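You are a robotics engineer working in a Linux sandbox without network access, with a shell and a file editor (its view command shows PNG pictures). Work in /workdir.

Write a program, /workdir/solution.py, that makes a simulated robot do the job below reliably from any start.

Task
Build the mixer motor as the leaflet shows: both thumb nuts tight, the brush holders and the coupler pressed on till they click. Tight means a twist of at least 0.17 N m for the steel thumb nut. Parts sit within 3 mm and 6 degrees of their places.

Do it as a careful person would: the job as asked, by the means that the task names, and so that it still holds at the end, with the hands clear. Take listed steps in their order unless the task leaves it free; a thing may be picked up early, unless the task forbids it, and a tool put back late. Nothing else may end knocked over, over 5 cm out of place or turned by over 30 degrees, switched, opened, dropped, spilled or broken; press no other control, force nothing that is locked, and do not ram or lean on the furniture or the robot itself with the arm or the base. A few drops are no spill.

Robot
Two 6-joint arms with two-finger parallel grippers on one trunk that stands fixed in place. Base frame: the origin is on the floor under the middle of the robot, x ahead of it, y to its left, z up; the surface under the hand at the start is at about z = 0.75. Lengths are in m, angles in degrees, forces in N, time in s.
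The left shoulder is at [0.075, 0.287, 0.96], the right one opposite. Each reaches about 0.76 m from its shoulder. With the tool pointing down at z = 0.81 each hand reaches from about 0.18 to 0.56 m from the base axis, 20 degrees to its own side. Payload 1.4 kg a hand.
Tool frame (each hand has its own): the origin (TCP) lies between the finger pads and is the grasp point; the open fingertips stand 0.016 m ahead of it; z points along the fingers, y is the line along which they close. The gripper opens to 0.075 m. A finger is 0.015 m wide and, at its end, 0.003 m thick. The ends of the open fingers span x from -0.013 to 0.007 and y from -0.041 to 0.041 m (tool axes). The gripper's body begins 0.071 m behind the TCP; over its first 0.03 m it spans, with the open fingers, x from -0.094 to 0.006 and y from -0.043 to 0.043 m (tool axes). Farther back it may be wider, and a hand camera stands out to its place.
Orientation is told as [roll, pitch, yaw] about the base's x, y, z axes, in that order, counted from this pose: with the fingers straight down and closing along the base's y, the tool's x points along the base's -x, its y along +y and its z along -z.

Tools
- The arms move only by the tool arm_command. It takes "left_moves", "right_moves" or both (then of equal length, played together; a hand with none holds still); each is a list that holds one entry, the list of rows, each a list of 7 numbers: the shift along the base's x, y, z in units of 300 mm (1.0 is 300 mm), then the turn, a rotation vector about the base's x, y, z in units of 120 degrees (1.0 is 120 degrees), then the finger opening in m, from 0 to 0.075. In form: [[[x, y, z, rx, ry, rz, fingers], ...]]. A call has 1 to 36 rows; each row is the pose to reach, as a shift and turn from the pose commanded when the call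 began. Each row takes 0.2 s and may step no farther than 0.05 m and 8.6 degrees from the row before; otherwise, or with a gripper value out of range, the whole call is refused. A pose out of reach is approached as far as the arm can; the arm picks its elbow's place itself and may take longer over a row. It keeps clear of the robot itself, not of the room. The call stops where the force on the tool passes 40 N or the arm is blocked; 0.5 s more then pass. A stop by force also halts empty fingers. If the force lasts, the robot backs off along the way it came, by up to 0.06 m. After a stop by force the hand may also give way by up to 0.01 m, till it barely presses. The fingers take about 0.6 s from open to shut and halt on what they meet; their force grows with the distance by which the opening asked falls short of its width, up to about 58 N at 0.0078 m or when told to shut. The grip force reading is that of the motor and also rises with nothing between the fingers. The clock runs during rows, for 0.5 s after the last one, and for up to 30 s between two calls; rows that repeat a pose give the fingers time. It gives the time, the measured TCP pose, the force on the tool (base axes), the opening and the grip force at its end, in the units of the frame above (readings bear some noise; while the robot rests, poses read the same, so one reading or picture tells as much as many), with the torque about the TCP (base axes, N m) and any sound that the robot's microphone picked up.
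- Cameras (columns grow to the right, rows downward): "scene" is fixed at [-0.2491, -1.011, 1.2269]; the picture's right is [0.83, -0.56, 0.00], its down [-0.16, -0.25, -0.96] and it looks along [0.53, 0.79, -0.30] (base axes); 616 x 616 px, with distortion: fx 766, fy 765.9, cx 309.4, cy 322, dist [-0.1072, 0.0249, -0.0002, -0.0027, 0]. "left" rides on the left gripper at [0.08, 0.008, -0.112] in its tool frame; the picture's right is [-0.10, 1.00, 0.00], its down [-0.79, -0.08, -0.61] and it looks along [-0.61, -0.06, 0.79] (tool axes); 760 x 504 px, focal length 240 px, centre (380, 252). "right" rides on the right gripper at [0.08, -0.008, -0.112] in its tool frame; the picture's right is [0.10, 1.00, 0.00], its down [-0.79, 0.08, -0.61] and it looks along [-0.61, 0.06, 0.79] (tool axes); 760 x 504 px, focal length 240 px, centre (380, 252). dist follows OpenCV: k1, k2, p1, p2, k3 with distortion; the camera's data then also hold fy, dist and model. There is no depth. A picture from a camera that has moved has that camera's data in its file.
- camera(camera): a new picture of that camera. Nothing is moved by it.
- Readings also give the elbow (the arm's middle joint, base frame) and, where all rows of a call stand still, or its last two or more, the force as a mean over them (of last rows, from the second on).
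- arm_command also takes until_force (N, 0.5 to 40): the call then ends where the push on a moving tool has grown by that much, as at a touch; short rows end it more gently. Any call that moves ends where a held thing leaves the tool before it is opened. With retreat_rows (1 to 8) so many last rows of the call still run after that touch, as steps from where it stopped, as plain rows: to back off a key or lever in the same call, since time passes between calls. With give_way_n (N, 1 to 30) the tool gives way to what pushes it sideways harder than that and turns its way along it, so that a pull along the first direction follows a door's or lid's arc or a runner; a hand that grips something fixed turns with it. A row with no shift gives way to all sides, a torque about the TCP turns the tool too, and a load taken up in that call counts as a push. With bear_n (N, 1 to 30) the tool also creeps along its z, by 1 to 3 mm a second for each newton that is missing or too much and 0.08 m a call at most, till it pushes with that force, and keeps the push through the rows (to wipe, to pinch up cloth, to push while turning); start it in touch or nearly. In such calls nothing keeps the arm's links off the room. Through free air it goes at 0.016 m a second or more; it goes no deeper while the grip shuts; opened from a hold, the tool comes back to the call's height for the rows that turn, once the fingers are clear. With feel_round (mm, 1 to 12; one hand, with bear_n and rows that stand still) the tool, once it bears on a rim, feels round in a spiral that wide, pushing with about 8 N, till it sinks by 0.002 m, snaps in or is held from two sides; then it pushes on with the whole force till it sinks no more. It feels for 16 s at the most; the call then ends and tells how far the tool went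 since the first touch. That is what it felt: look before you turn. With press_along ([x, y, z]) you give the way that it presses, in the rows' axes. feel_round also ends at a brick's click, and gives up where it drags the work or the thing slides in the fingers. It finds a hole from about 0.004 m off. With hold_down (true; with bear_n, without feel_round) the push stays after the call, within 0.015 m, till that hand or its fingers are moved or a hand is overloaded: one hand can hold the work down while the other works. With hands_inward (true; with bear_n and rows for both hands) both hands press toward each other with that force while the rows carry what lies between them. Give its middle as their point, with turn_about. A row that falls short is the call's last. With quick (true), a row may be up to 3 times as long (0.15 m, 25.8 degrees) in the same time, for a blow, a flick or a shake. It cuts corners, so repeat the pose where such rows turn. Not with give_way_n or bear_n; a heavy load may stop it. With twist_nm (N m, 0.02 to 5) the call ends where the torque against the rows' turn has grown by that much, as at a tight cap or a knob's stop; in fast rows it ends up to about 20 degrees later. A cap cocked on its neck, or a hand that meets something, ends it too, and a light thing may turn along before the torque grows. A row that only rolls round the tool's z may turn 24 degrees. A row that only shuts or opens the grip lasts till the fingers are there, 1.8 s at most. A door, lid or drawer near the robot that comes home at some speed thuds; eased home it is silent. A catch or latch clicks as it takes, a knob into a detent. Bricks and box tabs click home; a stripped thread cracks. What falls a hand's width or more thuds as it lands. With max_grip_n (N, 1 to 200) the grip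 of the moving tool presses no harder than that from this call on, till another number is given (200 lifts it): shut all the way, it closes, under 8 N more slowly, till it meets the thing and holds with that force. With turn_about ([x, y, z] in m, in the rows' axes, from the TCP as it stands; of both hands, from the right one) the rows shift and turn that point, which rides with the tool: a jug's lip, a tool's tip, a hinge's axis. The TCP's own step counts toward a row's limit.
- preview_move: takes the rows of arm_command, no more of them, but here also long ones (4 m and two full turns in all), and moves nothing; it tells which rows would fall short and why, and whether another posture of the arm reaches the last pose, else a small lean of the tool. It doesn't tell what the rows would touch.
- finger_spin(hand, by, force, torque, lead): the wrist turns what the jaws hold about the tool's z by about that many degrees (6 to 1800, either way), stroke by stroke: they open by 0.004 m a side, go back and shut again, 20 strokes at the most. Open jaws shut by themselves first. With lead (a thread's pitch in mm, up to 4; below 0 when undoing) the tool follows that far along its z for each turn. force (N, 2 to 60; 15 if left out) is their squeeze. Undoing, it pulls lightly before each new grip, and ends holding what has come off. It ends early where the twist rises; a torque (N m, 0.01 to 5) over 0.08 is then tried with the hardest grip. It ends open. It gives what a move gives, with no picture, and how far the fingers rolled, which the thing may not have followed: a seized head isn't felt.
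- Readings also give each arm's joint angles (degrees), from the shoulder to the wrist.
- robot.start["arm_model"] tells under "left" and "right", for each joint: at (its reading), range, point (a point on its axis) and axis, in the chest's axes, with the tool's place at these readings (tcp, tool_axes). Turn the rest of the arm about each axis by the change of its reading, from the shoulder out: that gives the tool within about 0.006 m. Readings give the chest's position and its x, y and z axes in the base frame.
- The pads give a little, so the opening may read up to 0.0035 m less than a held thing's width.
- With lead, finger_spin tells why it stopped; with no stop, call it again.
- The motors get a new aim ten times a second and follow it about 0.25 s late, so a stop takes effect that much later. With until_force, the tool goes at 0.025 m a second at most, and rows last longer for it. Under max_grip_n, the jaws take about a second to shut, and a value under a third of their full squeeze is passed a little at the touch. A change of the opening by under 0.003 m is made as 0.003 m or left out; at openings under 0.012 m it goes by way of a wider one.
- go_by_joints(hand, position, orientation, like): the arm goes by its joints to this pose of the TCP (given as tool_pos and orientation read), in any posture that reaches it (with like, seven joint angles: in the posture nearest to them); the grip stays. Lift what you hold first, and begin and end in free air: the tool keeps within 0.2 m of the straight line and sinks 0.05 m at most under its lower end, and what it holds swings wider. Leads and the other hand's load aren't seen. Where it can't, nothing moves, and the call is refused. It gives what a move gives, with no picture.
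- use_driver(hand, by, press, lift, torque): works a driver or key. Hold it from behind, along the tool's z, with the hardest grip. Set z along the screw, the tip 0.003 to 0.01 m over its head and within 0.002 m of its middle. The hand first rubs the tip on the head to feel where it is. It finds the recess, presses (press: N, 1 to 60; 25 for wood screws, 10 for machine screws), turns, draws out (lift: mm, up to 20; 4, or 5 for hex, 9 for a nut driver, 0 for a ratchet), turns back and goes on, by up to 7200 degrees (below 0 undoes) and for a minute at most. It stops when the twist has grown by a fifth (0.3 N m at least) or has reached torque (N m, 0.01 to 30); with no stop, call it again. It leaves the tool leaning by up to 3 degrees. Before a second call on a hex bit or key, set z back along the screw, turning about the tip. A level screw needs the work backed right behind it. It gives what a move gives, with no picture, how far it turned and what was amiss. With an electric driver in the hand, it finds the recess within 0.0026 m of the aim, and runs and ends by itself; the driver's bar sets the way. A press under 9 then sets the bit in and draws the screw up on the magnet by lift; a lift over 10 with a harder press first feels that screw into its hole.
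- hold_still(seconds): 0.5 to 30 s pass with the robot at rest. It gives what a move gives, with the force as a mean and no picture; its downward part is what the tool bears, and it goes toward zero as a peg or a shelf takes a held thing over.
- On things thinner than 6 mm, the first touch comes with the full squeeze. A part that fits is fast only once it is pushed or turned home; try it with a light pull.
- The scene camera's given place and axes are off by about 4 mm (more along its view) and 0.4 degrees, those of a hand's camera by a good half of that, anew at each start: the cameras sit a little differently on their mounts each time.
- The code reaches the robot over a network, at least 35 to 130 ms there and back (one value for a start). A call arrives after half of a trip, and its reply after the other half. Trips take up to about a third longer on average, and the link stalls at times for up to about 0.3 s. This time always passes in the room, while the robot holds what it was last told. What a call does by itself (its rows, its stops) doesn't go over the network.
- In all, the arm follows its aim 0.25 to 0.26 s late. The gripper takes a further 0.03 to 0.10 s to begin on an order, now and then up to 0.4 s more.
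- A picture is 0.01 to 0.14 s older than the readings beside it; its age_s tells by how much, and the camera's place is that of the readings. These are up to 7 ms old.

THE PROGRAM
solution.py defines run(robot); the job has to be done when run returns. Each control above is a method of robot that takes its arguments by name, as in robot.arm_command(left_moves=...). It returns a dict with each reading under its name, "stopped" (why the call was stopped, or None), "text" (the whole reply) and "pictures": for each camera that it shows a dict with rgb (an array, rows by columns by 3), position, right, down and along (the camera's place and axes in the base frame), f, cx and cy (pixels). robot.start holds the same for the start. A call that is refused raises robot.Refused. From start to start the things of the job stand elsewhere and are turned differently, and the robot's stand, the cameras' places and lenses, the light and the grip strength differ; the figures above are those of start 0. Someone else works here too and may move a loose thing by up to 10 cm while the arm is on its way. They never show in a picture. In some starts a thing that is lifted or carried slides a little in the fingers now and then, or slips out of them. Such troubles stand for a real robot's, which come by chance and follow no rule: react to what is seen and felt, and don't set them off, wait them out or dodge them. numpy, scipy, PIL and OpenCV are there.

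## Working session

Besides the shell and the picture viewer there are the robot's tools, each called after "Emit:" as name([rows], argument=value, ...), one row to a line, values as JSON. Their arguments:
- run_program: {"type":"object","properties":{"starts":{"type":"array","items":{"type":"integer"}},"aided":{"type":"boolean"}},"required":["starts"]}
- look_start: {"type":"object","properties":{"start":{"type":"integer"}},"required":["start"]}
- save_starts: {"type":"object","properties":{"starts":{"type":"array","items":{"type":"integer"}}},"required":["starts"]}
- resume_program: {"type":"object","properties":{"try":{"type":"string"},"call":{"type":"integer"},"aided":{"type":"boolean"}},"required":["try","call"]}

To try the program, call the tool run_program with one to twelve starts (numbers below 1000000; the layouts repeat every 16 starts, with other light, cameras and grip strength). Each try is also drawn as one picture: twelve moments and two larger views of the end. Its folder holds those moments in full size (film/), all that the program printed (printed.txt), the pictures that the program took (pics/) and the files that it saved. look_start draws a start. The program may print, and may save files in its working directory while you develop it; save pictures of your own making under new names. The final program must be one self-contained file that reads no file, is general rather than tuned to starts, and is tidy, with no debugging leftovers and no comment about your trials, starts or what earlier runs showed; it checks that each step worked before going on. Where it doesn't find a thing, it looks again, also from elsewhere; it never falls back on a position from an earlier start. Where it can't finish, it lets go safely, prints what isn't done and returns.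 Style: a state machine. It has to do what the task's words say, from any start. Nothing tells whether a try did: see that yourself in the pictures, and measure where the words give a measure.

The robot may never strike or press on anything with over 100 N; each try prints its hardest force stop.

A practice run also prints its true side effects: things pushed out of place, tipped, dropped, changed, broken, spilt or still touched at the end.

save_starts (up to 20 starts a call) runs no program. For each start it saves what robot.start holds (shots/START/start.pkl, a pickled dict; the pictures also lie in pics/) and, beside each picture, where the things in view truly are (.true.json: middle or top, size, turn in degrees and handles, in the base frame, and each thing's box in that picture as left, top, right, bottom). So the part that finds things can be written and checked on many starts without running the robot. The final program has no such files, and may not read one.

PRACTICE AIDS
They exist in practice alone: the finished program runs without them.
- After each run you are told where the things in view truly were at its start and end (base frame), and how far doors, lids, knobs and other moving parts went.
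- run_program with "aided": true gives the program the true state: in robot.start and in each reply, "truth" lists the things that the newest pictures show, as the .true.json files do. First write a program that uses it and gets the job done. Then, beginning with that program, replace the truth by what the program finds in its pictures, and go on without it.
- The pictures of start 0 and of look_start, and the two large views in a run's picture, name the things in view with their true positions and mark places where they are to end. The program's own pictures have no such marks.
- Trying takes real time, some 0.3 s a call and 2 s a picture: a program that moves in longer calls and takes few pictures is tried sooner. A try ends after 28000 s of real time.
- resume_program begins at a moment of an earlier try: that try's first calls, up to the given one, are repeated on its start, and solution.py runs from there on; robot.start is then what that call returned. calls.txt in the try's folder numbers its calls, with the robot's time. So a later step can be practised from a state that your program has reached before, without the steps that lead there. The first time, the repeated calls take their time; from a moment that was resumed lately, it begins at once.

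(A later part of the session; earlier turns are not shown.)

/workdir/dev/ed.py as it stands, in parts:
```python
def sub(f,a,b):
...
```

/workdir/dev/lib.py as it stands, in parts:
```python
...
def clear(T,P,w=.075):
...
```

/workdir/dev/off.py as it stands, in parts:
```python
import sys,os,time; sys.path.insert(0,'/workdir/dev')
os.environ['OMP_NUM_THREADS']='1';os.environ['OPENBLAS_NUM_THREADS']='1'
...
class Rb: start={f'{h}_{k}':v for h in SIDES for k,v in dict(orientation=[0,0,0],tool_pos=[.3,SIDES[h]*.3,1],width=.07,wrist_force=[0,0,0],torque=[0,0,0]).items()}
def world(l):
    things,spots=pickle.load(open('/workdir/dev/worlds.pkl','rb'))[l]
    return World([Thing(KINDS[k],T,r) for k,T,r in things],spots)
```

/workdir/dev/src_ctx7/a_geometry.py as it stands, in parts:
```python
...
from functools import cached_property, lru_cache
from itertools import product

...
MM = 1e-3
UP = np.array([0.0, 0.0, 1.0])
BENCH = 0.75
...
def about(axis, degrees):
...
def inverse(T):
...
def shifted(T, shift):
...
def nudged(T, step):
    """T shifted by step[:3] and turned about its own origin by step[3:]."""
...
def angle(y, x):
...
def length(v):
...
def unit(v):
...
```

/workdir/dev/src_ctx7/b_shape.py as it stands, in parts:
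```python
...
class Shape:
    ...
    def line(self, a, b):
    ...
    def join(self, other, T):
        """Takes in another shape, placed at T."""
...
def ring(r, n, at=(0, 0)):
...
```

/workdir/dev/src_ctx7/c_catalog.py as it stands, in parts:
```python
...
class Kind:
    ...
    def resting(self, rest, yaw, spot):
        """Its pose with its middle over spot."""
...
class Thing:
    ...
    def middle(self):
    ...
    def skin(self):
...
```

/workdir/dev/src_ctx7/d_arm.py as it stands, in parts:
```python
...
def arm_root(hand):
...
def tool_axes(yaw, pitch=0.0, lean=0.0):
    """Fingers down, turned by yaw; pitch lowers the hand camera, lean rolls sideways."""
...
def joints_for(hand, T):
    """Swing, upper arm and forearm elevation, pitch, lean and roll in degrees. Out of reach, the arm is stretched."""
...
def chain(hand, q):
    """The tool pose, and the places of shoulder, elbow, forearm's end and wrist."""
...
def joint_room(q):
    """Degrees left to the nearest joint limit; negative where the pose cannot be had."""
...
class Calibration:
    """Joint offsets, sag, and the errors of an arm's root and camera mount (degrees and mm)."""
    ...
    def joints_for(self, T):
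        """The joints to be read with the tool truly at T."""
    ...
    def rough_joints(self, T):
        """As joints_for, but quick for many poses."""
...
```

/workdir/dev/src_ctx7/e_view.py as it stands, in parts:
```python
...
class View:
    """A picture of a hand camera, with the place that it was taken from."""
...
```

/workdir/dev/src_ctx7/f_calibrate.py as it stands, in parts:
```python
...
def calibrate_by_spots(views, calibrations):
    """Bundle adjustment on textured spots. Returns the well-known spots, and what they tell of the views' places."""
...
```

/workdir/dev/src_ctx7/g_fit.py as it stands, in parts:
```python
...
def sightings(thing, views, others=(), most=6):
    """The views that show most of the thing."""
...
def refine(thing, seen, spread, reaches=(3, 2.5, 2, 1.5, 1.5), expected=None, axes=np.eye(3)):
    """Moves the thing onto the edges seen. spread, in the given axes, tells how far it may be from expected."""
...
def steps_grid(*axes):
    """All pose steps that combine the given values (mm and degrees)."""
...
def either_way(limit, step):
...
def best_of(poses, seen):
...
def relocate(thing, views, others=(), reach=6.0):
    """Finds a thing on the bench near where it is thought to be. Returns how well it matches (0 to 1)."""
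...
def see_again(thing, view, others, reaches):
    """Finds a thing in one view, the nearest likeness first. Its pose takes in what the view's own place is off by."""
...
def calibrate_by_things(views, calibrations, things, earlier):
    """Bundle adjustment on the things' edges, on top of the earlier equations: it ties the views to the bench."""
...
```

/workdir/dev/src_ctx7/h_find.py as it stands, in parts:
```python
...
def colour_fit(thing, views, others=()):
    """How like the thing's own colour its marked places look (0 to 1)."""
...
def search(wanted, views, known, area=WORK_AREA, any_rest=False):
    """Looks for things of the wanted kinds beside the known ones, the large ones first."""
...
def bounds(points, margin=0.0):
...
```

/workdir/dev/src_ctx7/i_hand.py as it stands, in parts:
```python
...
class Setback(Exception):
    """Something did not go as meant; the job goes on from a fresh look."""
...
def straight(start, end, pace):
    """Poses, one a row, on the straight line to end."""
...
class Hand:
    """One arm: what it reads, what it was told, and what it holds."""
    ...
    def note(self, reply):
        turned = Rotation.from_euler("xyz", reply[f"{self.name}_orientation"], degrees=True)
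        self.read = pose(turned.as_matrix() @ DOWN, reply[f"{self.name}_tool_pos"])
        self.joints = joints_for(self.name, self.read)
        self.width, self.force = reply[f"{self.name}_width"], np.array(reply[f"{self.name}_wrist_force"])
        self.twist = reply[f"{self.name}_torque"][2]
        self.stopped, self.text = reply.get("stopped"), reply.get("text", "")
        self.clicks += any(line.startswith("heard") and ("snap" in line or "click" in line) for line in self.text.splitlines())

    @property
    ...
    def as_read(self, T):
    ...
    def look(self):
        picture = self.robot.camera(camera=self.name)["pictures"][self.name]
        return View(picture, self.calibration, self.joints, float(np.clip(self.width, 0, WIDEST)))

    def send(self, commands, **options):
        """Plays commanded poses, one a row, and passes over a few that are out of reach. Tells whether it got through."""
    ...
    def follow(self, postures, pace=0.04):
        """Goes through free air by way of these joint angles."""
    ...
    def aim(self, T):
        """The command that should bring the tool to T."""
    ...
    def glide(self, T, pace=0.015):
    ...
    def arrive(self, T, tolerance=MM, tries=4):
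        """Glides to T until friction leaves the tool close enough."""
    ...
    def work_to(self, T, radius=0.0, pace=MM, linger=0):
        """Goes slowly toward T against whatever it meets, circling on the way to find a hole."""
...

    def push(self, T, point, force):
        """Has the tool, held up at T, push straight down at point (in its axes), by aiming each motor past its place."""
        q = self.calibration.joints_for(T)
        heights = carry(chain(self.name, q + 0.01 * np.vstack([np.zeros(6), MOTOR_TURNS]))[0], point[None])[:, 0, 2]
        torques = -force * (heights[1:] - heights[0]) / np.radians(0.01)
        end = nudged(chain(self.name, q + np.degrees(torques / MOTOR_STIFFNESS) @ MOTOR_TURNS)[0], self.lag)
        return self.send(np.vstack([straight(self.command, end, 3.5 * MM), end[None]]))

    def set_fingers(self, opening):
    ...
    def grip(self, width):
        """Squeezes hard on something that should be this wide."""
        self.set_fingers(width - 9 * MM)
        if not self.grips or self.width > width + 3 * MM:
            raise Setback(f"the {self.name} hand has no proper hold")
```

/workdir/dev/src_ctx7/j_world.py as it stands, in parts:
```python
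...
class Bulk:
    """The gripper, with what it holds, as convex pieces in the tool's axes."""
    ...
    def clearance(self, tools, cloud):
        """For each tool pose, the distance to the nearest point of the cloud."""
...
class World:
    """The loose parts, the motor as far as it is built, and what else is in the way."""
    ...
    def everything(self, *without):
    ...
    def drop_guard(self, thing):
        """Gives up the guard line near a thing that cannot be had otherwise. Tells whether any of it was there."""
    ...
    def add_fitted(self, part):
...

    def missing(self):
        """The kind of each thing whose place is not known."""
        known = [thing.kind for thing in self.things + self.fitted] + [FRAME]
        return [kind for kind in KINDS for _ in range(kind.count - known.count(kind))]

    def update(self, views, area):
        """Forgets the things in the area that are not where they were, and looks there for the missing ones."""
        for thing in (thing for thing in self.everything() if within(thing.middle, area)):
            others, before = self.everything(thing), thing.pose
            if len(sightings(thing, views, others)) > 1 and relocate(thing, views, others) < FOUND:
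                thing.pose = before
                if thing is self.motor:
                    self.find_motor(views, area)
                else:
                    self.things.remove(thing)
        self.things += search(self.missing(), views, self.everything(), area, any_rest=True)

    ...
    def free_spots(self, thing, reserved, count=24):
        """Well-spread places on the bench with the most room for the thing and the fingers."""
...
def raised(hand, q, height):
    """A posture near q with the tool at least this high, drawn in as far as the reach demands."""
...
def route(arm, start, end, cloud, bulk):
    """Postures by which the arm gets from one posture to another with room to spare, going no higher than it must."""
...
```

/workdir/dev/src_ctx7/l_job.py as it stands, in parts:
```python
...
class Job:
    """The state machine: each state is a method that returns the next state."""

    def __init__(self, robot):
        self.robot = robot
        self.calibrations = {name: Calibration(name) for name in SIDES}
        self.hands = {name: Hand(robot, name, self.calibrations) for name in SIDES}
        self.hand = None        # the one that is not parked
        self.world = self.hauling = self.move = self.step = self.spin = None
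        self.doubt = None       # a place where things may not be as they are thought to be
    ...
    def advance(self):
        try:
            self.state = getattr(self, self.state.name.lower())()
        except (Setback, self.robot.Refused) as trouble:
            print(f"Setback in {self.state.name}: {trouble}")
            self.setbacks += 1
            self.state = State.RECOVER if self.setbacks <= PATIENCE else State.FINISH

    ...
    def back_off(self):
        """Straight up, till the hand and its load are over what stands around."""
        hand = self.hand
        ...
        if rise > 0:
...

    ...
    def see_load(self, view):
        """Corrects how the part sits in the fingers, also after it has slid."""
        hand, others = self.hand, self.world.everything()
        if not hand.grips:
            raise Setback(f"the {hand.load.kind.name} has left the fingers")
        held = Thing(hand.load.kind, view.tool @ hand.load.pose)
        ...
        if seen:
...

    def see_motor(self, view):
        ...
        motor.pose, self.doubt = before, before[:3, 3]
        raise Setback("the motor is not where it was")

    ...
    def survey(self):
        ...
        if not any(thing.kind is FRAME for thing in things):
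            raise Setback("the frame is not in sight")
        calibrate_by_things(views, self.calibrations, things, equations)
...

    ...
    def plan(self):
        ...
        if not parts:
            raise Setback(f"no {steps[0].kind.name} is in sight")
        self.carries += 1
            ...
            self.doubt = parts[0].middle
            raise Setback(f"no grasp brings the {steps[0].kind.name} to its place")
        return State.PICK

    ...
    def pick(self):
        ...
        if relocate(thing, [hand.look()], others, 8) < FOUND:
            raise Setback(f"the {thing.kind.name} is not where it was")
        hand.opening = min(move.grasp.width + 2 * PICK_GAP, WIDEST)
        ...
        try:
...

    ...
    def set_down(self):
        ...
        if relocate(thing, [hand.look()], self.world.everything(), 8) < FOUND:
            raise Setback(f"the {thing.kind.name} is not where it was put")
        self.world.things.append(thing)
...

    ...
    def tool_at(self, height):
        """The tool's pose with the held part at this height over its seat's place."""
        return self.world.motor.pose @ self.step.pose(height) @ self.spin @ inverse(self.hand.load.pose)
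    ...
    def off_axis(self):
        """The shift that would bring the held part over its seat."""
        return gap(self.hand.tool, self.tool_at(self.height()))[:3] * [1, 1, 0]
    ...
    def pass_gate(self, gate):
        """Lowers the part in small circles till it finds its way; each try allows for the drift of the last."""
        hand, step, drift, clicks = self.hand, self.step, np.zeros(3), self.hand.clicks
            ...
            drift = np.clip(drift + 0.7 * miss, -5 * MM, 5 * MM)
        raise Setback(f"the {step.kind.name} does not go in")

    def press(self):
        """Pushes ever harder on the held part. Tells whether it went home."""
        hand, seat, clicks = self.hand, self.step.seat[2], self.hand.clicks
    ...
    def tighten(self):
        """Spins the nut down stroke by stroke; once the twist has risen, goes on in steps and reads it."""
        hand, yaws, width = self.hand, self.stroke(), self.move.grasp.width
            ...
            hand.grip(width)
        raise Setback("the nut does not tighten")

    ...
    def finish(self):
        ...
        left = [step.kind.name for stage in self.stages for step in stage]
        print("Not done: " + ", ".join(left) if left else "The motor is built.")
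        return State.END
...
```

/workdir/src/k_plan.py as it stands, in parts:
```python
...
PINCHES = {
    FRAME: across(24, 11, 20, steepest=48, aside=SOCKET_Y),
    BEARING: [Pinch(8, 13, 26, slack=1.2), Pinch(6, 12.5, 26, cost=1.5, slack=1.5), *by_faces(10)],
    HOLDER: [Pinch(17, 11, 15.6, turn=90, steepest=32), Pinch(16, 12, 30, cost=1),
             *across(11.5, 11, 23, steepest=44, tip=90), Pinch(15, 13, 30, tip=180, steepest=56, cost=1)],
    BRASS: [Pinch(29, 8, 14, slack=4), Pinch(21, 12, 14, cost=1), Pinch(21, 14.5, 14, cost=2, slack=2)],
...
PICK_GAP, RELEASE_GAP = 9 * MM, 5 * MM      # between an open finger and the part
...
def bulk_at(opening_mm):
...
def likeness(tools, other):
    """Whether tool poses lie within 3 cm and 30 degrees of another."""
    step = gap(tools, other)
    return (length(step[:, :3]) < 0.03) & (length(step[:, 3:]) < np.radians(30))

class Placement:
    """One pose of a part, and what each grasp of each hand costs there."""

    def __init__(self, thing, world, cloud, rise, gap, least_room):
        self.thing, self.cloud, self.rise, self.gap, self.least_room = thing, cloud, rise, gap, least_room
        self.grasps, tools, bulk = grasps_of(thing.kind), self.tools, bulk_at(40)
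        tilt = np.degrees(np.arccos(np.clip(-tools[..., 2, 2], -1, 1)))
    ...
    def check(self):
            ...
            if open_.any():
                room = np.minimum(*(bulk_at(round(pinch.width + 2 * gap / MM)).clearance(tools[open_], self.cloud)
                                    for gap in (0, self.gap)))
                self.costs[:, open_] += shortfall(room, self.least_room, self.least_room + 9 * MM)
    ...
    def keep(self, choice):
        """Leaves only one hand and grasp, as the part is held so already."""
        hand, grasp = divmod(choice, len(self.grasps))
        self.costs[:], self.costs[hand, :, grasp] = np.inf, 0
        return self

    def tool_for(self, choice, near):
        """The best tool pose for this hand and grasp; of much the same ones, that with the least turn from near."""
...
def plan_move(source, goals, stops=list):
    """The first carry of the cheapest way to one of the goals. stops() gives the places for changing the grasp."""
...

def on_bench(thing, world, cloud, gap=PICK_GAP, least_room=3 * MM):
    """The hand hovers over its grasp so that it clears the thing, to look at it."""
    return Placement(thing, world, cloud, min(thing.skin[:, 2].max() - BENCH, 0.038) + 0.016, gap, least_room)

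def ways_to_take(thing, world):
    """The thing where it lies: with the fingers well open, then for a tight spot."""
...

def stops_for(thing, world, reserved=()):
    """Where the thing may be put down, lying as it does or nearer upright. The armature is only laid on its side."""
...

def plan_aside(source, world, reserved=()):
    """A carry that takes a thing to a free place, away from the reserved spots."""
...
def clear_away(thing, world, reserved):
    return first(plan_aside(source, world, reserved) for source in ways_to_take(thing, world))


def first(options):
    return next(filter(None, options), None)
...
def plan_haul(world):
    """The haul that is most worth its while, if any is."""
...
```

```bash
cd /workdir; python3 - <<'E'
import sys; sys.path.insert(0,'dev')
from ed import sub
f='src/k_plan.py'
s=open(f).read()
a=s.index("def stops_for(");b=s.index("def plan_aside(")
s=s[:a]+'''def askew(kind, rest):
    """A rest tipped by five degrees more: let go like that, the thing rights itself."""
    low = [(kind.shape.skin @ about("y", tip)[2]).min() / MM for tip in (rest[0], rest[0] + 5)]
    return rest[0] + 5, rest[1] + low[0] - low[1]


def stops_for(thing, world, reserved=()):
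    """Where the thing may be put down, lying as it does or nearer upright. The armature is only laid on its side."""
    kind, cloud, stops = thing.kind, world.cloud(thing), []
    rests = kind.rests[1:] if kind is ARMATURE else [rest for rest in kind.rests if rest[0] <= thing.rest[0]]
    for spot, rest in product(world.free_spots(thing, reserved), rests):
        def placements(lying, period):
            return [on_bench(Thing(kind, kind.resting(lying, yaw, spot), rest), world, cloud, least_room=5 * MM)
                    for yaw in range(0, period, 30)]

        settled = placements(rest, 360 if rest[0] == 90 else kind.period or 30)
        stops += zip(settled, settled)
        if rest[0] < thing.rest[0]:
            stops += zip(placements(askew(kind, rest), 360), cycle(settled))
    return stops


'''+s[b:]
s=s.replace("return first(","return first_of(").replace("def first(","def first_of(")
s=s.replace('''    step = gap(tools, other)
    return (length(step[:, :3]) < 0.03) & (length(step[:, 3:]) < np.radians(30))''','''    cosine = ((tools[:, :3, :3] * other[:3, :3]).sum((1, 2)) - 1) / 2
    return (length(tools[:, :3, 3] - other[:3, 3]) < 0.03) & (cosine > np.cos(np.radians(30)))''')
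s=s.replace('''    def __init__(self, thing, world, cloud, rise, gap, least_room):
        self.thing, self.cloud, self.rise, self.gap, self.least_room = thing, cloud, rise, gap, least_room
''','''    step = None     # the leaflet's step whose seat this is

    def __init__(self, thing, world, cloud, rise, finger_gap, least_room):
        self.thing, self.cloud, self.rise, self.finger_gap, self.least_room = thing, cloud, rise, finger_gap, least_room
''')
s=s.replace('''2 * gap / MM)).clearance(tools[open_], self.cloud)
                                    for gap in (0, self.gap)))''','''2 * spare / MM)).clearance(tools[open_], self.cloud)
                                    for spare in (0, self.finger_gap)))''')
s=s.replace("def on_bench(thing, world, cloud, gap=PICK_GAP,","def on_bench(thing, world, cloud, finger_gap=PICK_GAP,").replace("+ 0.016, gap, least_room)","+ 0.016, finger_gap, least_room)")
s=s.replace('''        self.costs[:], self.costs[hand, :, grasp] = np.inf, 0
''','''        self.costs[:], self.costs[hand, :, grasp] = np.inf, self.costs[hand, :, grasp].copy()
''')
open(f,'w').write(s)
sub('src/a_geometry.py','from itertools import product','from itertools import cycle, product')
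sub('src/i_hand.py','''        self.set_fingers(width - 9 * MM)
        if not self.grips or self.width > width + 3 * MM:
            raise''','''        before = self.opening
        self.set_fingers(width - 9 * MM)
        if not self.grips or self.width > width + 3 * MM:
            self.set_fingers(before)
            raise''')
sub('src/i_hand.py','''        self.clicks += any(line.startswith("heard") and ("snap" in line or "click" in line) for line in self.text.splitlines())
''','''        self.listen(reply)

    def listen(self, reply):
        self.clicks += bool(re.search(r"^heard.*(snap|click)", reply.get("text", ""), re.MULTILINE))
''')
sub('src/i_hand.py','''        picture = self.robot.camera(camera=self.name)["pictures"][self.name]
        return View(picture, self.calibration''','''        reply = self.robot.camera(camera=self.name)
        self.listen(reply)
        return View(reply["pictures"][self.name], self.calibration''')
E
git -C /workdir status >/dev/null 2>&1; rm src/l_job.py
cat > src/l_steps.py <<'E'


# ---------------------------------------------------------------- the leaflet's steps

@dataclass(eq=False)
class Step:
    kind: Kind
    seat: tuple             # where the part's origin belongs, in mm in the frame's axes
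    gates: tuple            # its heights where it has to find a hole or a pin
    release: float = 0      # how far over the seat it may be let go
    bite: float = 4         # how far under the last gate it is known to be in

    @property
    def bottom(self):
        return self.seat[2] + self.release

    @property
    def top(self):
        """A height at which the part passes over the motor."""
        return max(self.gates[0], STUD_TOP) + 15

    def pose(self, height=None):
        x, y, z = self.seat
        return pose(position=np.array([x, y, z if height is None else height]) * MM)


SHAFT_TOP = 141
STAGES = [
    [Step(BEARING, (0, 0, 19), (24,), release=2.5, bite=1.3)],
    [Step(HOLDER, (0, side * SOCKET_Y, 21), (30,), bite=0.8) for side in (1, -1)],
    [Step(BRASS, (side * STUD_X, 0, 14), (STUD_TOP,)) for side in (1, -1)],
    [Step(STATOR, (0, 0, 45.7), (STUD_TOP - 6.3,))],
    [Step(ARMATURE, (0, 0, 18), (80, 44, 29))],
    [Step(BLUE, (side * STUD_X, 0, 72), (STUD_TOP,)) for side in (1, -1)],
    [Step(BRIDGE, (0, 0, 92), (SHAFT_TOP, STUD_TOP))],
    [Step(NUT, (side * STUD_X, 0, 99.6), (STUD_TOP,), release=3.4, bite=1) for side in (1, -1)],
    [Step(BEARING, (0, 0, 100), (SHAFT_TOP, 105), release=2.5, bite=1.3)],
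    [Step(FAN, (0, 0, 110), (SHAFT_TOP,))],
    [Step(COUPLER, (0, 0, 129), (SHAFT_TOP,))],
]
CLICKING = (HOLDER, COUPLER)


def round_stud(seat, yaws, grasp):
    return seat @ pose(about("z", yaws)) @ grasp.tool


def longest_stroke(arm, seat, grasp, cloud):
    """The angles of the longest clockwise turn that the hand has room for round a nut's seat."""
    yaws = -np.arange(0, 720, 6.0)
    tools = round_stud(seat, yaws, grasp)
    free = joint_room(arm.rough_joints(tools)) > 9
    if free.any():
        free[free] = bulk_at(35).clearance(tools[free], cloud[cloud[:, 2] > BENCH + STUD_TOP * MM]) > 3 * MM
    return max((part[1:] for part in np.split(yaws, np.flatnonzero(~free))), key=len)


def seat_of(step, world, cloud):
    part = Thing(step.kind, world.motor.pose @ step.pose(step.bottom))
    seat = Placement(part, world, cloud, (step.top - step.bottom) * MM, RELEASE_GAP, 0.5 * MM)
    seat.step = step
    for (i, hand), (j, grasp) in product(enumerate(SIDES), enumerate(seat.grasps)) if step.kind is NUT else ():
        fit = abs(grasp.pitch) <= 32 and not grasp.pinch.tip
        stroke = longest_stroke(world.arms[hand], world.motor.pose @ step.pose(), grasp, cloud) if fit else []
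        seat.costs[i, :, j] += 200 / len(stroke) + (grasp.pitch / 6) ** 2 if len(stroke) > 6 else np.inf
    return seat


def plan_toward(steps, source, world):
    """The next carry on the cheapest way from source to the seat of one of the steps."""
    cloud = world.cloud(source.thing)
    return plan_move(source, [seat_of(step, world, cloud) for step in steps], lambda: stops_for(source.thing, world))


def plan_step(steps, parts, world):
    """The cheapest next carry of one of the parts."""
    for sources in zip(*(ways_to_take(part, world) for part in parts)):
        moves = [move for move in (plan_toward(steps, source, world) for source in sources) if move]
        if moves:
            return min(moves, key=lambda move: move.cost)
    return None


def plan_room(steps, part, world):
    """A carry that takes away a neighbour which keeps the part from its seat."""
    crowded_spots = np.array([part.middle[:2], world.motor.middle[:2]])
    reserved = np.vstack([ring(radius, 12, spot) for spot in crowded_spots for radius in (0.03, 0.07)])
    distances = {other: (length(crowded_spots - other.middle[:2]) - [0, 0.04]).min()
                 for other in world.things if other is not part and other.kind is not BOARD}
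    roomier = copy(world)
    for other in sorted(distances, key=distances.get)[:4]:
        move = clear_away(other, world, [reserved])
        if move:
            roomier.things = [thing for thing in roomier.things if thing is not other]
            if plan_step(steps, [part], roomier):
                return move
    return None


# ---------------------------------------------------------------- places to look from

# x, y (to the hand's own side), yaw, pitch and lean of the tool for a look round the whole bench
SURVEY = [(0.30, 0.34, 0, 0, 0), (0.45, 0.36, 0, 25, 0), (0.42, 0.44, -75, 5, 0), (0.36, 0.26, 0, 5, 25),
          (0.43, 0.26, -85, 0, 0), (0.45, 0.20, 0, 25, 0), (0.41, 0.08, -95, 5, 10), (0.43, 0.03, -10, 25, 0),
          (0.30, 0.08, -20, 0, 0), (0.38, 0.13, 55, 5, -10), (0.43, 0.30, 75, 0, -10), (0.36, 0.30, 10, 10, -25)]
# outward and sideways shift, yaw and pitch of the tool for a look round one place
CLOSE_UP = [(-0.09, 0, 0, 0), (-0.02, 0.09, -50, 0), (0.04, 0.04, 30, 15), (0.04, -0.04, -30, 15), (-0.02, -0.09, 50, 0)]


def survey_pose(hand, x, y, yaw, pitch, lean, height):
    side = SIDES[hand]
    return pose(tool_axes(side * yaw, pitch, side * lean), [x, side * y, height])


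def parking(hand):
    return survey_pose(hand, 0.24, 0.45, 30, 0, 0, 1.0)


def lifted(hand, T, height):
    return chain(hand, raised(hand, joints_for(hand, T), height))[0]


def close_ups(hands, place, height):
    """The nearest of the hands, with tool poses that show the place from several sides."""
    hand = min(hands, key=lambda name: length(place - arm_root(name)))
    bearing = angle(*(place - arm_root(hand))[1::-1])
    for out, aside, yaw, pitch in CLOSE_UP:
        T = pose(tool_axes(bearing + yaw, pitch), np.append(place[:2], height) + about("z", bearing) @ [out, aside, 0])
        yield hand, lifted(hand, T, height)
E
cat > src/m_job.py <<'E'


# ---------------------------------------------------------------- the job

IN_HAND = np.array([0.7, 0.4, 0.9, 0.3, 1.5, 0.3])      # how far a held part may have shifted, in the tool's axes
ON_MOTOR = np.array([0.7, 0.7, 3, 1.5, 1.5, 3])
SLIDES = steps_grid(either_way(7.5, 1.5), [0], either_way(10.5, 1.5), [0], either_way(24, 4), [0])
SEEK_RADII = (2.0, 2.5, 3.0, 3.5, 2.5, 4.0, 3.0, 4.5)   # mm, one for each try at a hole
PUSHES = (9, 15, 21, 27, 33)                            # N
TIGHT = 0.31            # N m as read, well over 0.17 N m and the wrist's own friction
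PATIENCE = 12           # setbacks at one step before giving up


class State(Enum):
    SURVEY = auto()
    FIND = auto()
    PLAN = auto()
    HAUL = auto()
    PICK = auto()
    BRING = auto()
    SET_DOWN = auto()
    INSERT = auto()
    TIGHTEN = auto()
    RELEASE = auto()
    CHECK = auto()
    REGRIP = auto()
    RECOVER = auto()
    FINISH = auto()
    END = auto()


class Job:
    """The state machine: each state is a method that returns the next state."""

    def __init__(self, robot):
        self.robot = robot
        self.calibrations = {name: Calibration(name) for name in SIDES}
        self.hands = {name: Hand(robot, name, self.calibrations) for name in SIDES}
        self.hand = self.hands["left"]      # the one that is not parked
        self.world = self.hauling = self.move = None
        self.goal = None                    # the tool pose that the hand is making for
        self.spin = self.stroke = None      # how the part is turned on its seat; for a nut, the angles of a stroke
        self.offset = None                  # how far from its seat the part was seen
        self.placed = False                 # the part is on the motor, but not yet seen to be home
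        self.fastened = False               # it has clicked, or is tight
        self.doubt = None                   # a place where things may not be as they are thought to be
        self.stages = [list(stage) for stage in STAGES]
        self.setbacks = self.plans = self.hauls = 0
        self.state = State.SURVEY

    @property
    def step(self):
        return self.move.target.step

    def advance(self):
        try:
            self.state = getattr(self, self.state.name.lower())()
        except (Setback, self.robot.Refused) as trouble:
            print(f"Setback in {self.state.name}: {trouble}")
            self.setbacks += 1
            self.state = State.RECOVER if self.setbacks <= PATIENCE else State.FINISH

    # ------------------------------------------------------------ getting about

    def travel(self, goal):
        hand, arm = self.hand, self.hand.calibration
        bulk = Bulk(max(hand.width, hand.opening), hand.load)
        hand.follow(route(arm, hand.joints, arm.joints_for(goal), self.world.cloud(), bulk))

    def use(self, name):
        if self.hand.name != name:
            self.travel(parking(self.hand.name))
        self.hand = self.hands[name]
        return self.hand

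    def top_near(self, place):
        """The height of the highest thing round a place."""
        cloud = np.vstack([thing.skin for thing in self.world.everything()])
        return cloud[length(cloud[:, :2] - place[:2]) < 0.07, 2].max(initial=BENCH + 0.03)

    def back_off(self):
        """Straight up, till the hand and its load are over what stands around."""
        hand = self.hand
        rise = self.top_near(hand.tool[:3, 3]) + 0.015 - BENCH - Bulk(hand.width, hand.load).height(hand.tool)
        if rise > 0:
            hand.send(straight(hand.command, hand.aim(shifted(hand.tool, rise * UP)), 0.012))

    # ------------------------------------------------------------ looking

    def look_round(self, place=None):
        """Views of a place from several sides, or of the whole bench. A hand that holds a part takes them all."""
        load = self.hand.load
        hands, height = [self.hand.name] if load else list(SIDES), 0.9 + 0.003 * self.setbacks
        hang = max(load.skin[:, 2].max() - 0.016, 0) if load else 0
        if place is None:
            viewpoints = [(name, lifted(name, survey_pose(name, *spot, height + 0.02), height + hang))
                          for name in hands for spot in SURVEY]
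        else:
            viewpoints = close_ups(hands, place, max(height, self.top_near(place) + 0.035) + hang)
        views = []
        for name, T in viewpoints:
            if Bulk(self.hands[name].width, load).clearance(T[None], self.world.cloud())[0] > 0.015:
                self.use(name)
                self.travel(T)
                views.append(self.hand.look())
        return views

    def see_load(self, view):
        """Corrects how the part sits in the fingers, also after it has slid."""
        hand, others, axes = self.hand, self.world.everything(), view.tool[:3, :3]
        if not hand.grips:
            raise Setback(f"the {hand.load.kind.name} has left the fingers")
        held = Thing(hand.load.kind, view.tool @ hand.load.pose)
        seen = sightings(held, [view], others)
        match = refine(held, seen, IN_HAND, expected=view.tool @ hand.gripped, axes=axes)
        if seen:
            slid = Thing(held.kind, best_of(view.tool @ nudged(np.eye(4), SLIDES) @ hand.load.pose, seen))
            slid_match = refine(slid, sightings(slid, [view], others), IN_HAND, axes=axes)
            if slid_match > match + 0.3:
                held, match, hand.gripped = slid, slid_match, inverse(view.tool) @ slid.pose
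        hand.load.pose = inverse(view.tool) @ held.pose
        return match

    def see_motor(self, view):
        motor = self.world.motor
        match = see_again(motor, view, self.world.things + ([self.hand.held] if self.hand.load else []), (4, 16))
        if not match:
            self.doubt = motor.middle
            raise Setback("the motor is not where it was")
        return match

    def see_work(self):
        view = self.hand.look()
        self.see_load(view)
        self.see_motor(view)

    def see_placed(self, views):
        """Looks for the part on its way down to the seat. Tells how well it shows there."""
        step, motor, others = self.step, self.world.motor, self.world.everything()
        seat = motor.pose @ step.pose() @ self.spin
        rises = np.arange(-1, step.gates[0] - step.seat[2] + 2)
        part = Thing(step.kind, seat)
        seen = sightings(part, views, others)
        if not seen:
            return 0.0
        part.pose = best_of(shifted(seat, rises[:, None] * MM * UP), seen)
        match = refine(part, sightings(part, views, others), ON_MOTOR)
        self.offset = gap(seat, part.pose)[:3] @ motor.pose[:3, :3]
        return match * (0.4 + 0.6 * colour_fit(part, views, others))

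    # ------------------------------------------------------------ finding and planning

    def survey(self):
        for hand in self.hands.values():
            if hand.read[2, 3] < 0.95:
                hand.glide(shifted(hand.tool, (0.96 - hand.read[2, 3]) * UP), 0.03)
            hand.opening = 0.03
            hand.follow([joints_for(hand.name, parking(hand.name))])
        views = []
        for name, hand in self.hands.items():
            for spot in SURVEY:
                hand.follow([joints_for(name, survey_pose(name, *spot, 0.93 + 0.003 * self.setbacks))], 0.045)
                views.append(hand.look())
            hand.follow([joints_for(name, parking(name))])
        spots, equations = calibrate_by_spots(views, self.calibrations)
        things = search([kind for kind in KINDS for _ in range(kind.count)], views, [])
        if not any(thing.kind is FRAME for thing in things):
            raise Setback("the frame is not in sight")
        calibrate_by_things(views, self.calibrations, things, equations)
        self.world = World(things, spots, self.calibrations)
        return State.FIND if self.world.missing() else State.PLAN

    def find(self):
        """Looks round the doubtful place, then over the whole bench if something is still missing."""
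        world, busy = self.world, self.placed or self.hand.load
        in_work = [self.move.source.thing.kind] if busy else []
        views = [] if self.doubt is None else self.look_round(self.doubt)
        if views:
            world.update(views, bounds(self.doubt[None], 0.15), in_work)
        self.doubt = None
        if set(world.missing(in_work)) - {BOARD} or self.setbacks % 4 == 3:
            views = self.look_round()
            if views:
                world.update(views, WORK_AREA, in_work)
        return State.CHECK if self.placed else State.PLAN

    def plan(self):
        self.plans, self.goal = self.plans + 1, None
        if not self.stages or self.plans > 2 * PATIENCE:
            return State.FINISH
        world, steps = self.world, self.stages[0]
        if self.hand.load:
            wanted = self.hand.load.kind is steps[0].kind and not self.hauling
            source = self.move.source.keep(self.move.choice)
            self.move = wanted and plan_toward(steps, source, world) or self.plan_letting_go()
            return State.BRING
        parts = [thing for thing in world.things if thing.kind is steps[0].kind]
        if not parts:
            raise Setback(f"no {steps[0].kind.name} is in sight")
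        self.hauling = plan_haul(world) if not world.fitted and self.hauls < 3 else None
        if self.hauling and not self.hauling.clearing:
            return State.HAUL
        move = self.hauling.clearing if self.hauling else plan_step(steps, parts, world)
        if not move and world.drop_guard(parts[0]):
            return State.PLAN
        self.move = move or first_of(plan_room(steps, part, world) for part in parts)
        if not self.move:
            self.doubt = parts[0].middle
            raise Setback(f"no grasp brings the {steps[0].kind.name} to its place")
        return State.PICK

    def plan_letting_go(self):
        """A carry of the held part to a free place, else back to where it was taken."""
        source = self.move.source.keep(self.move.choice)
        return plan_aside(source, self.world) or replace(self.move, target=source)

    # ------------------------------------------------------------ work on the bench

    def haul(self):
        """Slides the frame over the bench by one of its sockets."""
        hauling, motor, hand = self.hauling, self.world.motor, self.use(self.hauling.hand)
        on_frame, width = inverse(motor.pose) @ hauling.tool, PINCHES[FRAME][0].width * MM
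        self.hauls, self.goal = self.hauls + 1, hauling.tool
        self.travel(lifted(hand.name, hauling.tool, BENCH + 0.135))
        self.see_motor(hand.look())
        hand.set_fingers(width + 2 * RELEASE_GAP)
        self.travel(shifted(motor.pose @ on_frame, 0.025 * UP))
        self.see_motor(hand.look())
        hand.arrive(shifted(motor.pose @ on_frame, 0.012 * UP), 1.5 * MM)
        hand.arrive(motor.pose @ on_frame)
        hand.grip(width)
        try:
            hand.drag(shifted(motor.pose @ on_frame, hauling.shift))
        finally:
            motor.pose = Thing(FRAME, hand.tool @ inverse(on_frame)).settled
            hand.set_fingers(width + 2 * RELEASE_GAP)
        hand.glide(shifted(hand.tool, 0.03 * UP))
        self.see_motor(hand.look())
        self.back_off()
        return State.PLAN

    def pick(self):
        hand, source, things = self.use(self.move.hand), self.move.source, self.world.things
        thing, self.goal = source.thing, source.tool_for(self.move.choice, hand.tool)
        on_thing, self.doubt = inverse(thing.pose) @ self.goal, thing.middle
        self.travel(shifted(self.goal, source.rise * UP))
        if not see_again(thing, hand.look(), self.world.everything(thing), (3, 8)):
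            things.remove(thing)
            raise Setback(f"the {thing.kind.name} is not where it was")
        self.take(thing.pose @ on_thing, source.rise, source.finger_gap)
        things.remove(thing)
        self.doubt, self.fastened = None, False
        hand.glide(shifted(thing.pose @ on_thing, source.rise * UP))
        return State.BRING

    def take(self, tool, rise, finger_gap):
        """Comes down on the part and grips it. A hold that is too high or too low is taken anew."""
        hand, grasp = self.hand, self.move.grasp
        opening = hand.opening = min(grasp.width + 2 * finger_gap, WIDEST)
        hand.arrive(shifted(tool, (rise - 0.008) * UP), 2 * MM, 2)
        hand.glide(shifted(tool, 0.004 * UP), 0.01)
        for attempt in range(3):
            if attempt:
                hand.set_fingers(opening)
            hand.arrive(tool)
            hand.grip(grasp.width)
            if abs(gap(hand.tool, tool)[2]) < grasp.pinch.slack * MM:
                break
        miss = gap(np.eye(4), inverse(hand.tool) @ tool) * [1, 0, 1, 0, 1, 0]       # the pads set the rest right
        hand.gripped = nudged(np.eye(4), miss) @ inverse(grasp.tool)
        hand.load = Thing(self.move.source.thing.kind, hand.gripped)

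    def bring(self):
        """Carries the part to over its seat, or over a place on the bench."""
        hand, move, step, motor = self.hand, self.move, self.step, self.world.motor
        self.goal = move.target.tool_for(move.choice, hand.tool)
        place = self.goal @ inverse(move.grasp.tool)
        if not step:
            self.travel(shifted(place @ inverse(hand.load.pose), move.target.rise * UP))
            return State.SET_DOWN
        self.spin = pose((inverse(motor.pose) @ place)[:3, :3])
        if step.kind is NUT:
            self.stroke = longest_stroke(hand.calibration, motor.pose @ step.pose(), move.grasp, move.target.cloud)
            self.spin = pose(about("z", self.stroke[0]))
        self.travel(self.tool_at(step.top))
        return State.INSERT

    def set_down(self):
        hand, target, grasp = self.hand, self.move.target, self.move.grasp
        self.see_load(hand.look())
        tool = self.goal @ inverse(grasp.tool) @ inverse(hand.load.pose)
        for height in (target.rise - 0.012, 0.012, 0.004, 0.0, -0.0015):
            hand.glide(shifted(tool, height * UP))
        thing = replace(target.thing, pose=target.thing.settled)
        hand.load, self.doubt = None, thing.middle
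        hand.set_fingers(grasp.width + 2 * target.finger_gap)
        hand.glide(shifted(tool, target.rise * UP))
        self.goal = None
        if not see_again(thing, hand.look(), self.world.everything(), (4, 9)):
            raise Setback(f"the {thing.kind.name} is not where it was put")
        self.world.things.append(thing)
        self.doubt = None
        return State.PLAN

    # ------------------------------------------------------------ work on the motor

    def tool_at(self, height):
        """The tool's pose with the held part at this height over its seat's place."""
        return self.world.motor.pose @ self.step.pose(height) @ self.spin @ inverse(self.hand.load.pose)

    def height(self):
        return (inverse(self.world.motor.pose) @ self.hand.held.pose)[2, 3] / MM

    def off_axis(self):
        """The shift that would bring the held part over its seat."""
        return gap(self.hand.tool, self.tool_at(self.height()))[:3] * [1, 1, 0]

    def insert(self):
        hand, step = self.hand, self.step
        self.see_work()
        for gate in step.gates:
            self.pass_gate(gate)
        if step.kind is NUT:
            return State.TIGHTEN
        for radius in () if step.kind in CLICKING else (0, 2, 3):
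            if self.height() > step.bottom + 1 + radius / 2:
                hand.work_to(self.tool_at(step.bottom - 2 - 2 * radius), radius * MM, 5 * MM, 1 + 2 * radius)
                self.see_work()
        return State.RELEASE

    def is_past(self, gate, attempt):
        """Whether the part has found its way at a gate. The more tries have failed, the less its height is trusted."""
        depth, bite = gate - self.height(), self.step.bite if gate == self.step.gates[-1] else 4
        return depth > 4 or depth > bite - 0.4 * attempt and length(self.off_axis()) < 1.6 * MM

    def pass_gate(self, gate):
        """Lowers the part in small circles till it finds its way; each try allows for the drift of the last."""
        hand, step, drift = self.hand, self.step, np.zeros(3)
        for attempt, radius in enumerate(SEEK_RADII):
            if attempt or not self.is_past(gate, 0):
                if self.height() > step.gates[0] + 8:
                    hand.arrive(self.tool_at(gate + 7), 1.5 * MM)
                else:
                    hand.work_to(self.tool_at(gate + 5), pace=5 * MM)
                self.see_work()
                hand.work_to(shifted(self.tool_at(max(gate - 8, step.bottom - 4)), drift), radius * MM, linger=5)
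                self.see_work()
            drift = np.clip(drift + 0.7 * self.off_axis(), -5 * MM, 5 * MM)
            if self.is_past(gate, attempt) and (step.kind not in CLICKING or self.press()):
                return
        raise Setback(f"the {step.kind.name} does not go in")

    def press(self):
        """Pushes ever harder on the held part. Tells whether it went home."""
        hand, seat, clicks = self.hand, self.step.seat[2], self.hand.clicks
        hand.work_to(self.tool_at(seat - 6), 2 * MM, 2 * MM, 2)
        for force in PUSHES:
            if hand.clicks == clicks:
                hand.push(self.tool_at(seat), hand.load.pose[:3, 3], force)
        hand.work_to(self.tool_at(self.height() - 3), pace=6 * MM)
        self.placed = self.fastened = hand.clicks > clicks
        self.see_work()
        self.placed = self.fastened = hand.clicks > clicks or self.height() < seat + 1
        return self.fastened

    def tighten(self):
        """Spins the nut down stroke by stroke; once the twist has risen, goes on in steps and reads it."""
        hand, yaws, width = self.hand, self.stroke, self.move.grasp.width
        tools = round_stud(self.world.motor.pose @ self.step.pose(), yaws, self.move.grasp)
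        rise, press = (self.height() - self.step.seat[2]) * MM, 4 * MM * (yaws[1:] > yaws[-3])
        self.placed, snug = True, False

        def wind(poses, rises=0.0, **options):
            return hand.send(shifted(hand.as_read(poses), np.multiply.outer(rises + hand.lag[2], UP)), **options)

        for _ in np.arange(0, 4000, yaws[0] - yaws[-1]):
            if snug:
                twists = [0]
                for tool in tools[1:12]:
                    if np.mean(twists[-2:]) <= TIGHT:
                        wind(np.array([tool] * 4))
                        twists.append(hand.twist)
                self.fastened = np.mean(twists[-2:]) > TIGHT or np.mean(twists[-4:]) > 0.85 * TIGHT      # or the pads slip
                if self.fastened:
                    return State.RELEASE
                snug = np.mean(twists[-4:]) > 0.5 * TIGHT
            else:
                snug = not wind(tools[1:], rise - press, twist_nm=0.2)
            rise = 0
            hand.set_fingers(width + 2 * RELEASE_GAP)
            wind(tools[np.argmin(length(gap(hand.tool, tools)[:, 3:]))::-1])
            hand.lag[2] = np.clip(hand.lag[2] + 0.5 * gap(hand.tool, tools[0])[2], -8 * MM, 8 * MM)
            hand.grip(width)
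        raise Setback("the nut does not tighten")

    def release(self):
        hand = self.hand
        hand.load, self.placed = None, True
        hand.set_fingers(self.move.grasp.width + 2 * RELEASE_GAP)
        hand.glide(shifted(hand.tool, min(self.move.target.rise, 0.05) * UP))
        view = hand.look()
        self.see_motor(view)
        seen = self.see_placed([view]) > FOUND
        return self.tick_off() if self.is_home(seen) else State.CHECK

    def check(self):
        """Looks at the part from several sides."""
        world = self.world
        views = self.look_round(world.motor.middle)
        relocate(world.motor, views, world.things, 3)
        seen = self.see_placed(views) > FOUND
        if self.is_home(seen):
            return self.tick_off()
        if not seen:
            self.placed, self.doubt = False, world.motor.middle
            raise Setback(f"the {self.step.kind.name} is not on the motor")
        self.setbacks += 1
        return State.REGRIP if self.setbacks <= PATIENCE else State.FINISH

    def is_home(self, seen):
        if self.step.kind in CLICKING:
            return self.fastened
        return seen and self.offset[2] < 3.2 * MM and (self.fastened or self.step.kind is not NUT)

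    def tick_off(self):
        self.world.add_fitted(Thing(self.step.kind, self.step.pose()))
        self.world.shunned.clear()
        self.stages[0].remove(self.step)
        self.stages = [stage for stage in self.stages if stage]
        self.setbacks, self.plans, self.placed = 0, 0, False
        return State.PLAN

    def regrip(self):
        """Takes hold again of a part that is on the motor, but not home."""
        hand, step, motor = self.use(self.move.hand), self.step, self.world.motor
        on_motor = shifted(step.pose() @ self.spin, self.offset) @ self.move.grasp.tool
        rise = max((step.top - step.seat[2]) * MM - self.offset[2], 0.02)
        self.travel(shifted(motor.pose @ on_motor, rise * UP))
        self.see_motor(hand.look())
        self.take(motor.pose @ on_motor, rise, RELEASE_GAP)
        self.placed, self.fastened = step.kind is NUT, False
        return State.INSERT

    # ------------------------------------------------------------ after a setback, and at the end

    def recover(self):
        hand = self.hand
        if self.world is None:
            return State.SURVEY
        if hand.load and self.placed:
            return State.RELEASE
        if hand.load and not hand.grips:
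            over_seat = self.step and self.spin is not None and length(self.off_axis()) < 0.015
            self.placed, self.doubt = bool(over_seat), None if over_seat else hand.held.middle
            hand.load = None
        elif self.goal is not None:
            self.world.shunned.append(self.goal)
        self.goal = None
        self.back_off()
        return State.FIND

    def let_go(self):
        if self.hand.load and self.placed:
            self.release()
        elif self.hand.load and self.hand.grips:
            self.back_off()
            self.move = self.plan_letting_go()
            self.bring()
            self.set_down()

    def park(self):
        self.back_off()
        self.travel(parking(self.hand.name))

    def finish(self):
        for action in (self.let_go, self.park) if self.world else ():
            try:
                action()
            except (Setback, self.robot.Refused) as trouble:
                print(f"Setback in FINISH: {trouble}")
        left = [step.kind.name for stage in self.stages for step in stage]
        print("Not done: " + ", ".join(left) if left else "The motor is built.")
        return State.END


def run(robot):
    job = Job(robot)
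    while job.state is not State.END:
        job.advance()
E
python3 - <<'E'
import sys; sys.path.insert(0,'/workdir/dev')
from ed import sub
sub('src/i_hand.py','''    def push(self, T, point, force):''','''    def drag(self, T):
        """Pulls what the fingers hold over the bench to T, leading by as much as its friction takes."""
        lead = 0.012 * unit(gap(self.tool, T)[:3] * [1, 1, 0])
        for _ in range(3):
            self.work_to(shifted(T, lead), pace=6 * MM)
            miss = gap(self.tool, T)[:3] * [1, 1, 0]
            if length(miss) < 5 * MM:
                break
            lead += unit(miss) * min(length(miss), 0.012)
        self.work_to(self.tool, pace=6 * MM)

    def push(self, T, point, force):''')
sub('src/j_world.py','''    def missing(self):
        """The kind of each thing whose place is not known."""
        known = [thing.kind for thing in self.things + self.fitted] + [FRAME]''','''    def missing(self, in_work=()):
        """The kind of each thing whose place is not known."""
        known = [thing.kind for thing in self.things + self.fitted] + [FRAME, *in_work]''')
sub('src/j_world.py','def update(self, views, area):','def update(self, views, area, in_work):')
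sub('src/j_world.py','search(self.missing(), views','search(self.missing(in_work), views')
sub('dev/off.py','for k,T,r in things],spots)','for k,T,r in things],spots,{h:Calibration(h) for h in SIDES})')
E
cat > dev/t6.py <<'E'
from off import *
Rb.Refused=KeyError
for s in map(int,sys.argv[1:]):
    j=Job(Rb);j.world=W=world(s);out=[];t0=time.time()
    while len(out)<45:
        try: st=j.plan()
        except Setback as e:
            out.append(j.stages[0][0].kind.name[:5]+' FAIL');step=j.stages[0].pop();j.stages=[x for x in j.stages if x];W.add_fitted(Thing(step.kind,step.pose()));W.things.remove([t for t in W.things if t.kind is step.kind][0]);continue
        if st is State.FINISH: break
        if st is State.PLAN: out.append('guard');continue
        if st is State.HAUL: W.motor.pose=shifted(W.motor.pose,j.hauling.shift);j.hauls+=1;out.append('HAUL');continue
        m=j.move;t=m.source.thing;out.append('%s %s%d %.0f%s%s'%(t.kind.name[:3],m.hand[0],m.grasp.pitch,m.cost,'' if j.step else '>','!' if m.source.finger_gap<PICK_GAP else ''))
        W.things.remove(t)
        if j.step:
            if t.kind is NUT: y=longest_stroke(W.arms[m.hand],W.motor.pose@j.step.pose(),m.grasp,m.target.cloud);out[-1]+=' s%d'%(y[0]-y[-1])
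            j.tick_off()
        else: u=m.target.thing;W.things.append(Thing(u.kind,u.settled,u.rest))
    print(s,'%.0fs'%(time.time()-t0),'|'.join(out),flush=True)
E
cd dev; python3 -c "
import pickle;print(sorted(pickle.load(open('worlds.pkl','rb')).keys()) if isinstance(pickle.load(open('worlds.pkl','rb')),dict) else len(pickle.load(open('worlds.pkl','rb'))))"; (timeout 550 python3 t6.py 0 1 2 3 > /tmp/p1.txt 2>&1 &  timeout 550 python3 t6.py 4 5 6 7 > /tmp/p2.txt 2>&1; wait); cat /tmp/p1.txt /tmp/p2.txt
```

```text
[0, 1, 2, 3, 4, 5, 6, 7, 8, 9, 10, 11, 12, 13, 14, 15]
0 19s bea l0 0>|bra r0 0>|HAUL|bea l-8 3|bru r-44 12>|bru l0 1|bru l-44 13>|bru l0 1|bra r0 1|bra l-12 1|sta l0 0|arm r20 1|blu r0 1|blu r-12 1|bri l0 0|thu l0 7 s174|thu r0 15>|thu l0 11 s108|bea r-8 2|fan l4 0|cou l24 3
1 42s bra r0 0>|blu r0 0>|HAUL|guard|beari FAIL|bru r20 17>|bru r56 12>|bru r0 1|bru r0 17>|bru r-44 13>|bru r8 2|bra r0 1|bra r24 2|sta l20 2|arm r12 0|blu r0 1|blu r4 1|bri l24 3|thu r4 7 s180|thu r0 12 s96|bea l20 3|fan r0 0|cou l-12 2
2 41s beari FAIL|bru r-44 13>|bru r8 1|bru r0 16>|bru r56 12>|bru l8 1|bra l4 1|bra l8 1|sta l0 1|arm l16 1|blu r4 1|blu l0 1|bri l8 0|thu l4 8 s168|thu l-4 11 s114|bea l0 1|fan l8 0|cou l0 1
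3 52s sta r0 0>|HAUL|beari FAIL|bru r0 16>|bru r56 12>|bru r0 1|bru l4 17>|bru r56 12>|bru r8 1|bra r4 1|bra r12 1|sta r0 0|arm r12 1|blu r0 1|blu l20 2|bri l12 0|thu r4 8 s168|thu r0 11 s108|bea r0 1|fan l12 0|cou l-8 1
4 22s sta r0 0>|HAUL|bea r-8 5|bru r0 16>|bru l56 12>|bru r0 1|bru r24 18>|bru r56 12>|bru r4 1|bra r4 1|bra r24 2|sta r0 0|arm r12 0|blu r-4 1|blu r20 2|bri l24 3|thu r0 7 s174|thu r0 11 s108|bea l20 3|fan l24 1|cou l32 3
5 17s HAUL|bea l-8 2|bru r-44 14>|bru l0 1|bru l-24 20>|bru l-44 12>|bru l0 1|bra l0 1|bra r36 4|sta l0 0|arm l32 3|blu l0 1|blu r-16 2|bri l4 0|thu r16 11>|thu l4 6 s198|thu r32 21>|thu l0 14 s78|bea l40 10>|bea l0 1|fan l16 1|cou l-8 1
6 49s bri r4 0>|bra l-16 1>|bra l0 0>|HAUL|beari FAIL|bru r90 17>|bru r56 12>|bru l4 1|bru r-4 20>|bru r56 13>|bru l16 2|bra l0 1|bra l16 2|sta l12 1|arm r16 1|blu r0 1|blu r28 3|bri r8 1|thu r8 9 s168|thu l0 15>|thu r0 11 s108|bea l12 2|fan l24 1|cou l12 1
7 35s bea r-16 5|bru r-44 12>|bru r0 1|bru r8 17>|bru r56 12>|bru r0 1|bra r0 1|bra r4 1|sta l0 1|arm r8 0|blu r0 1|blu r0 1|bri r-12 5>|bri r4 0|thu r0 5 s222|thu r4 15>|thu l8 11 s138|bea l12 2|fan r0 0|cou l12 1
```

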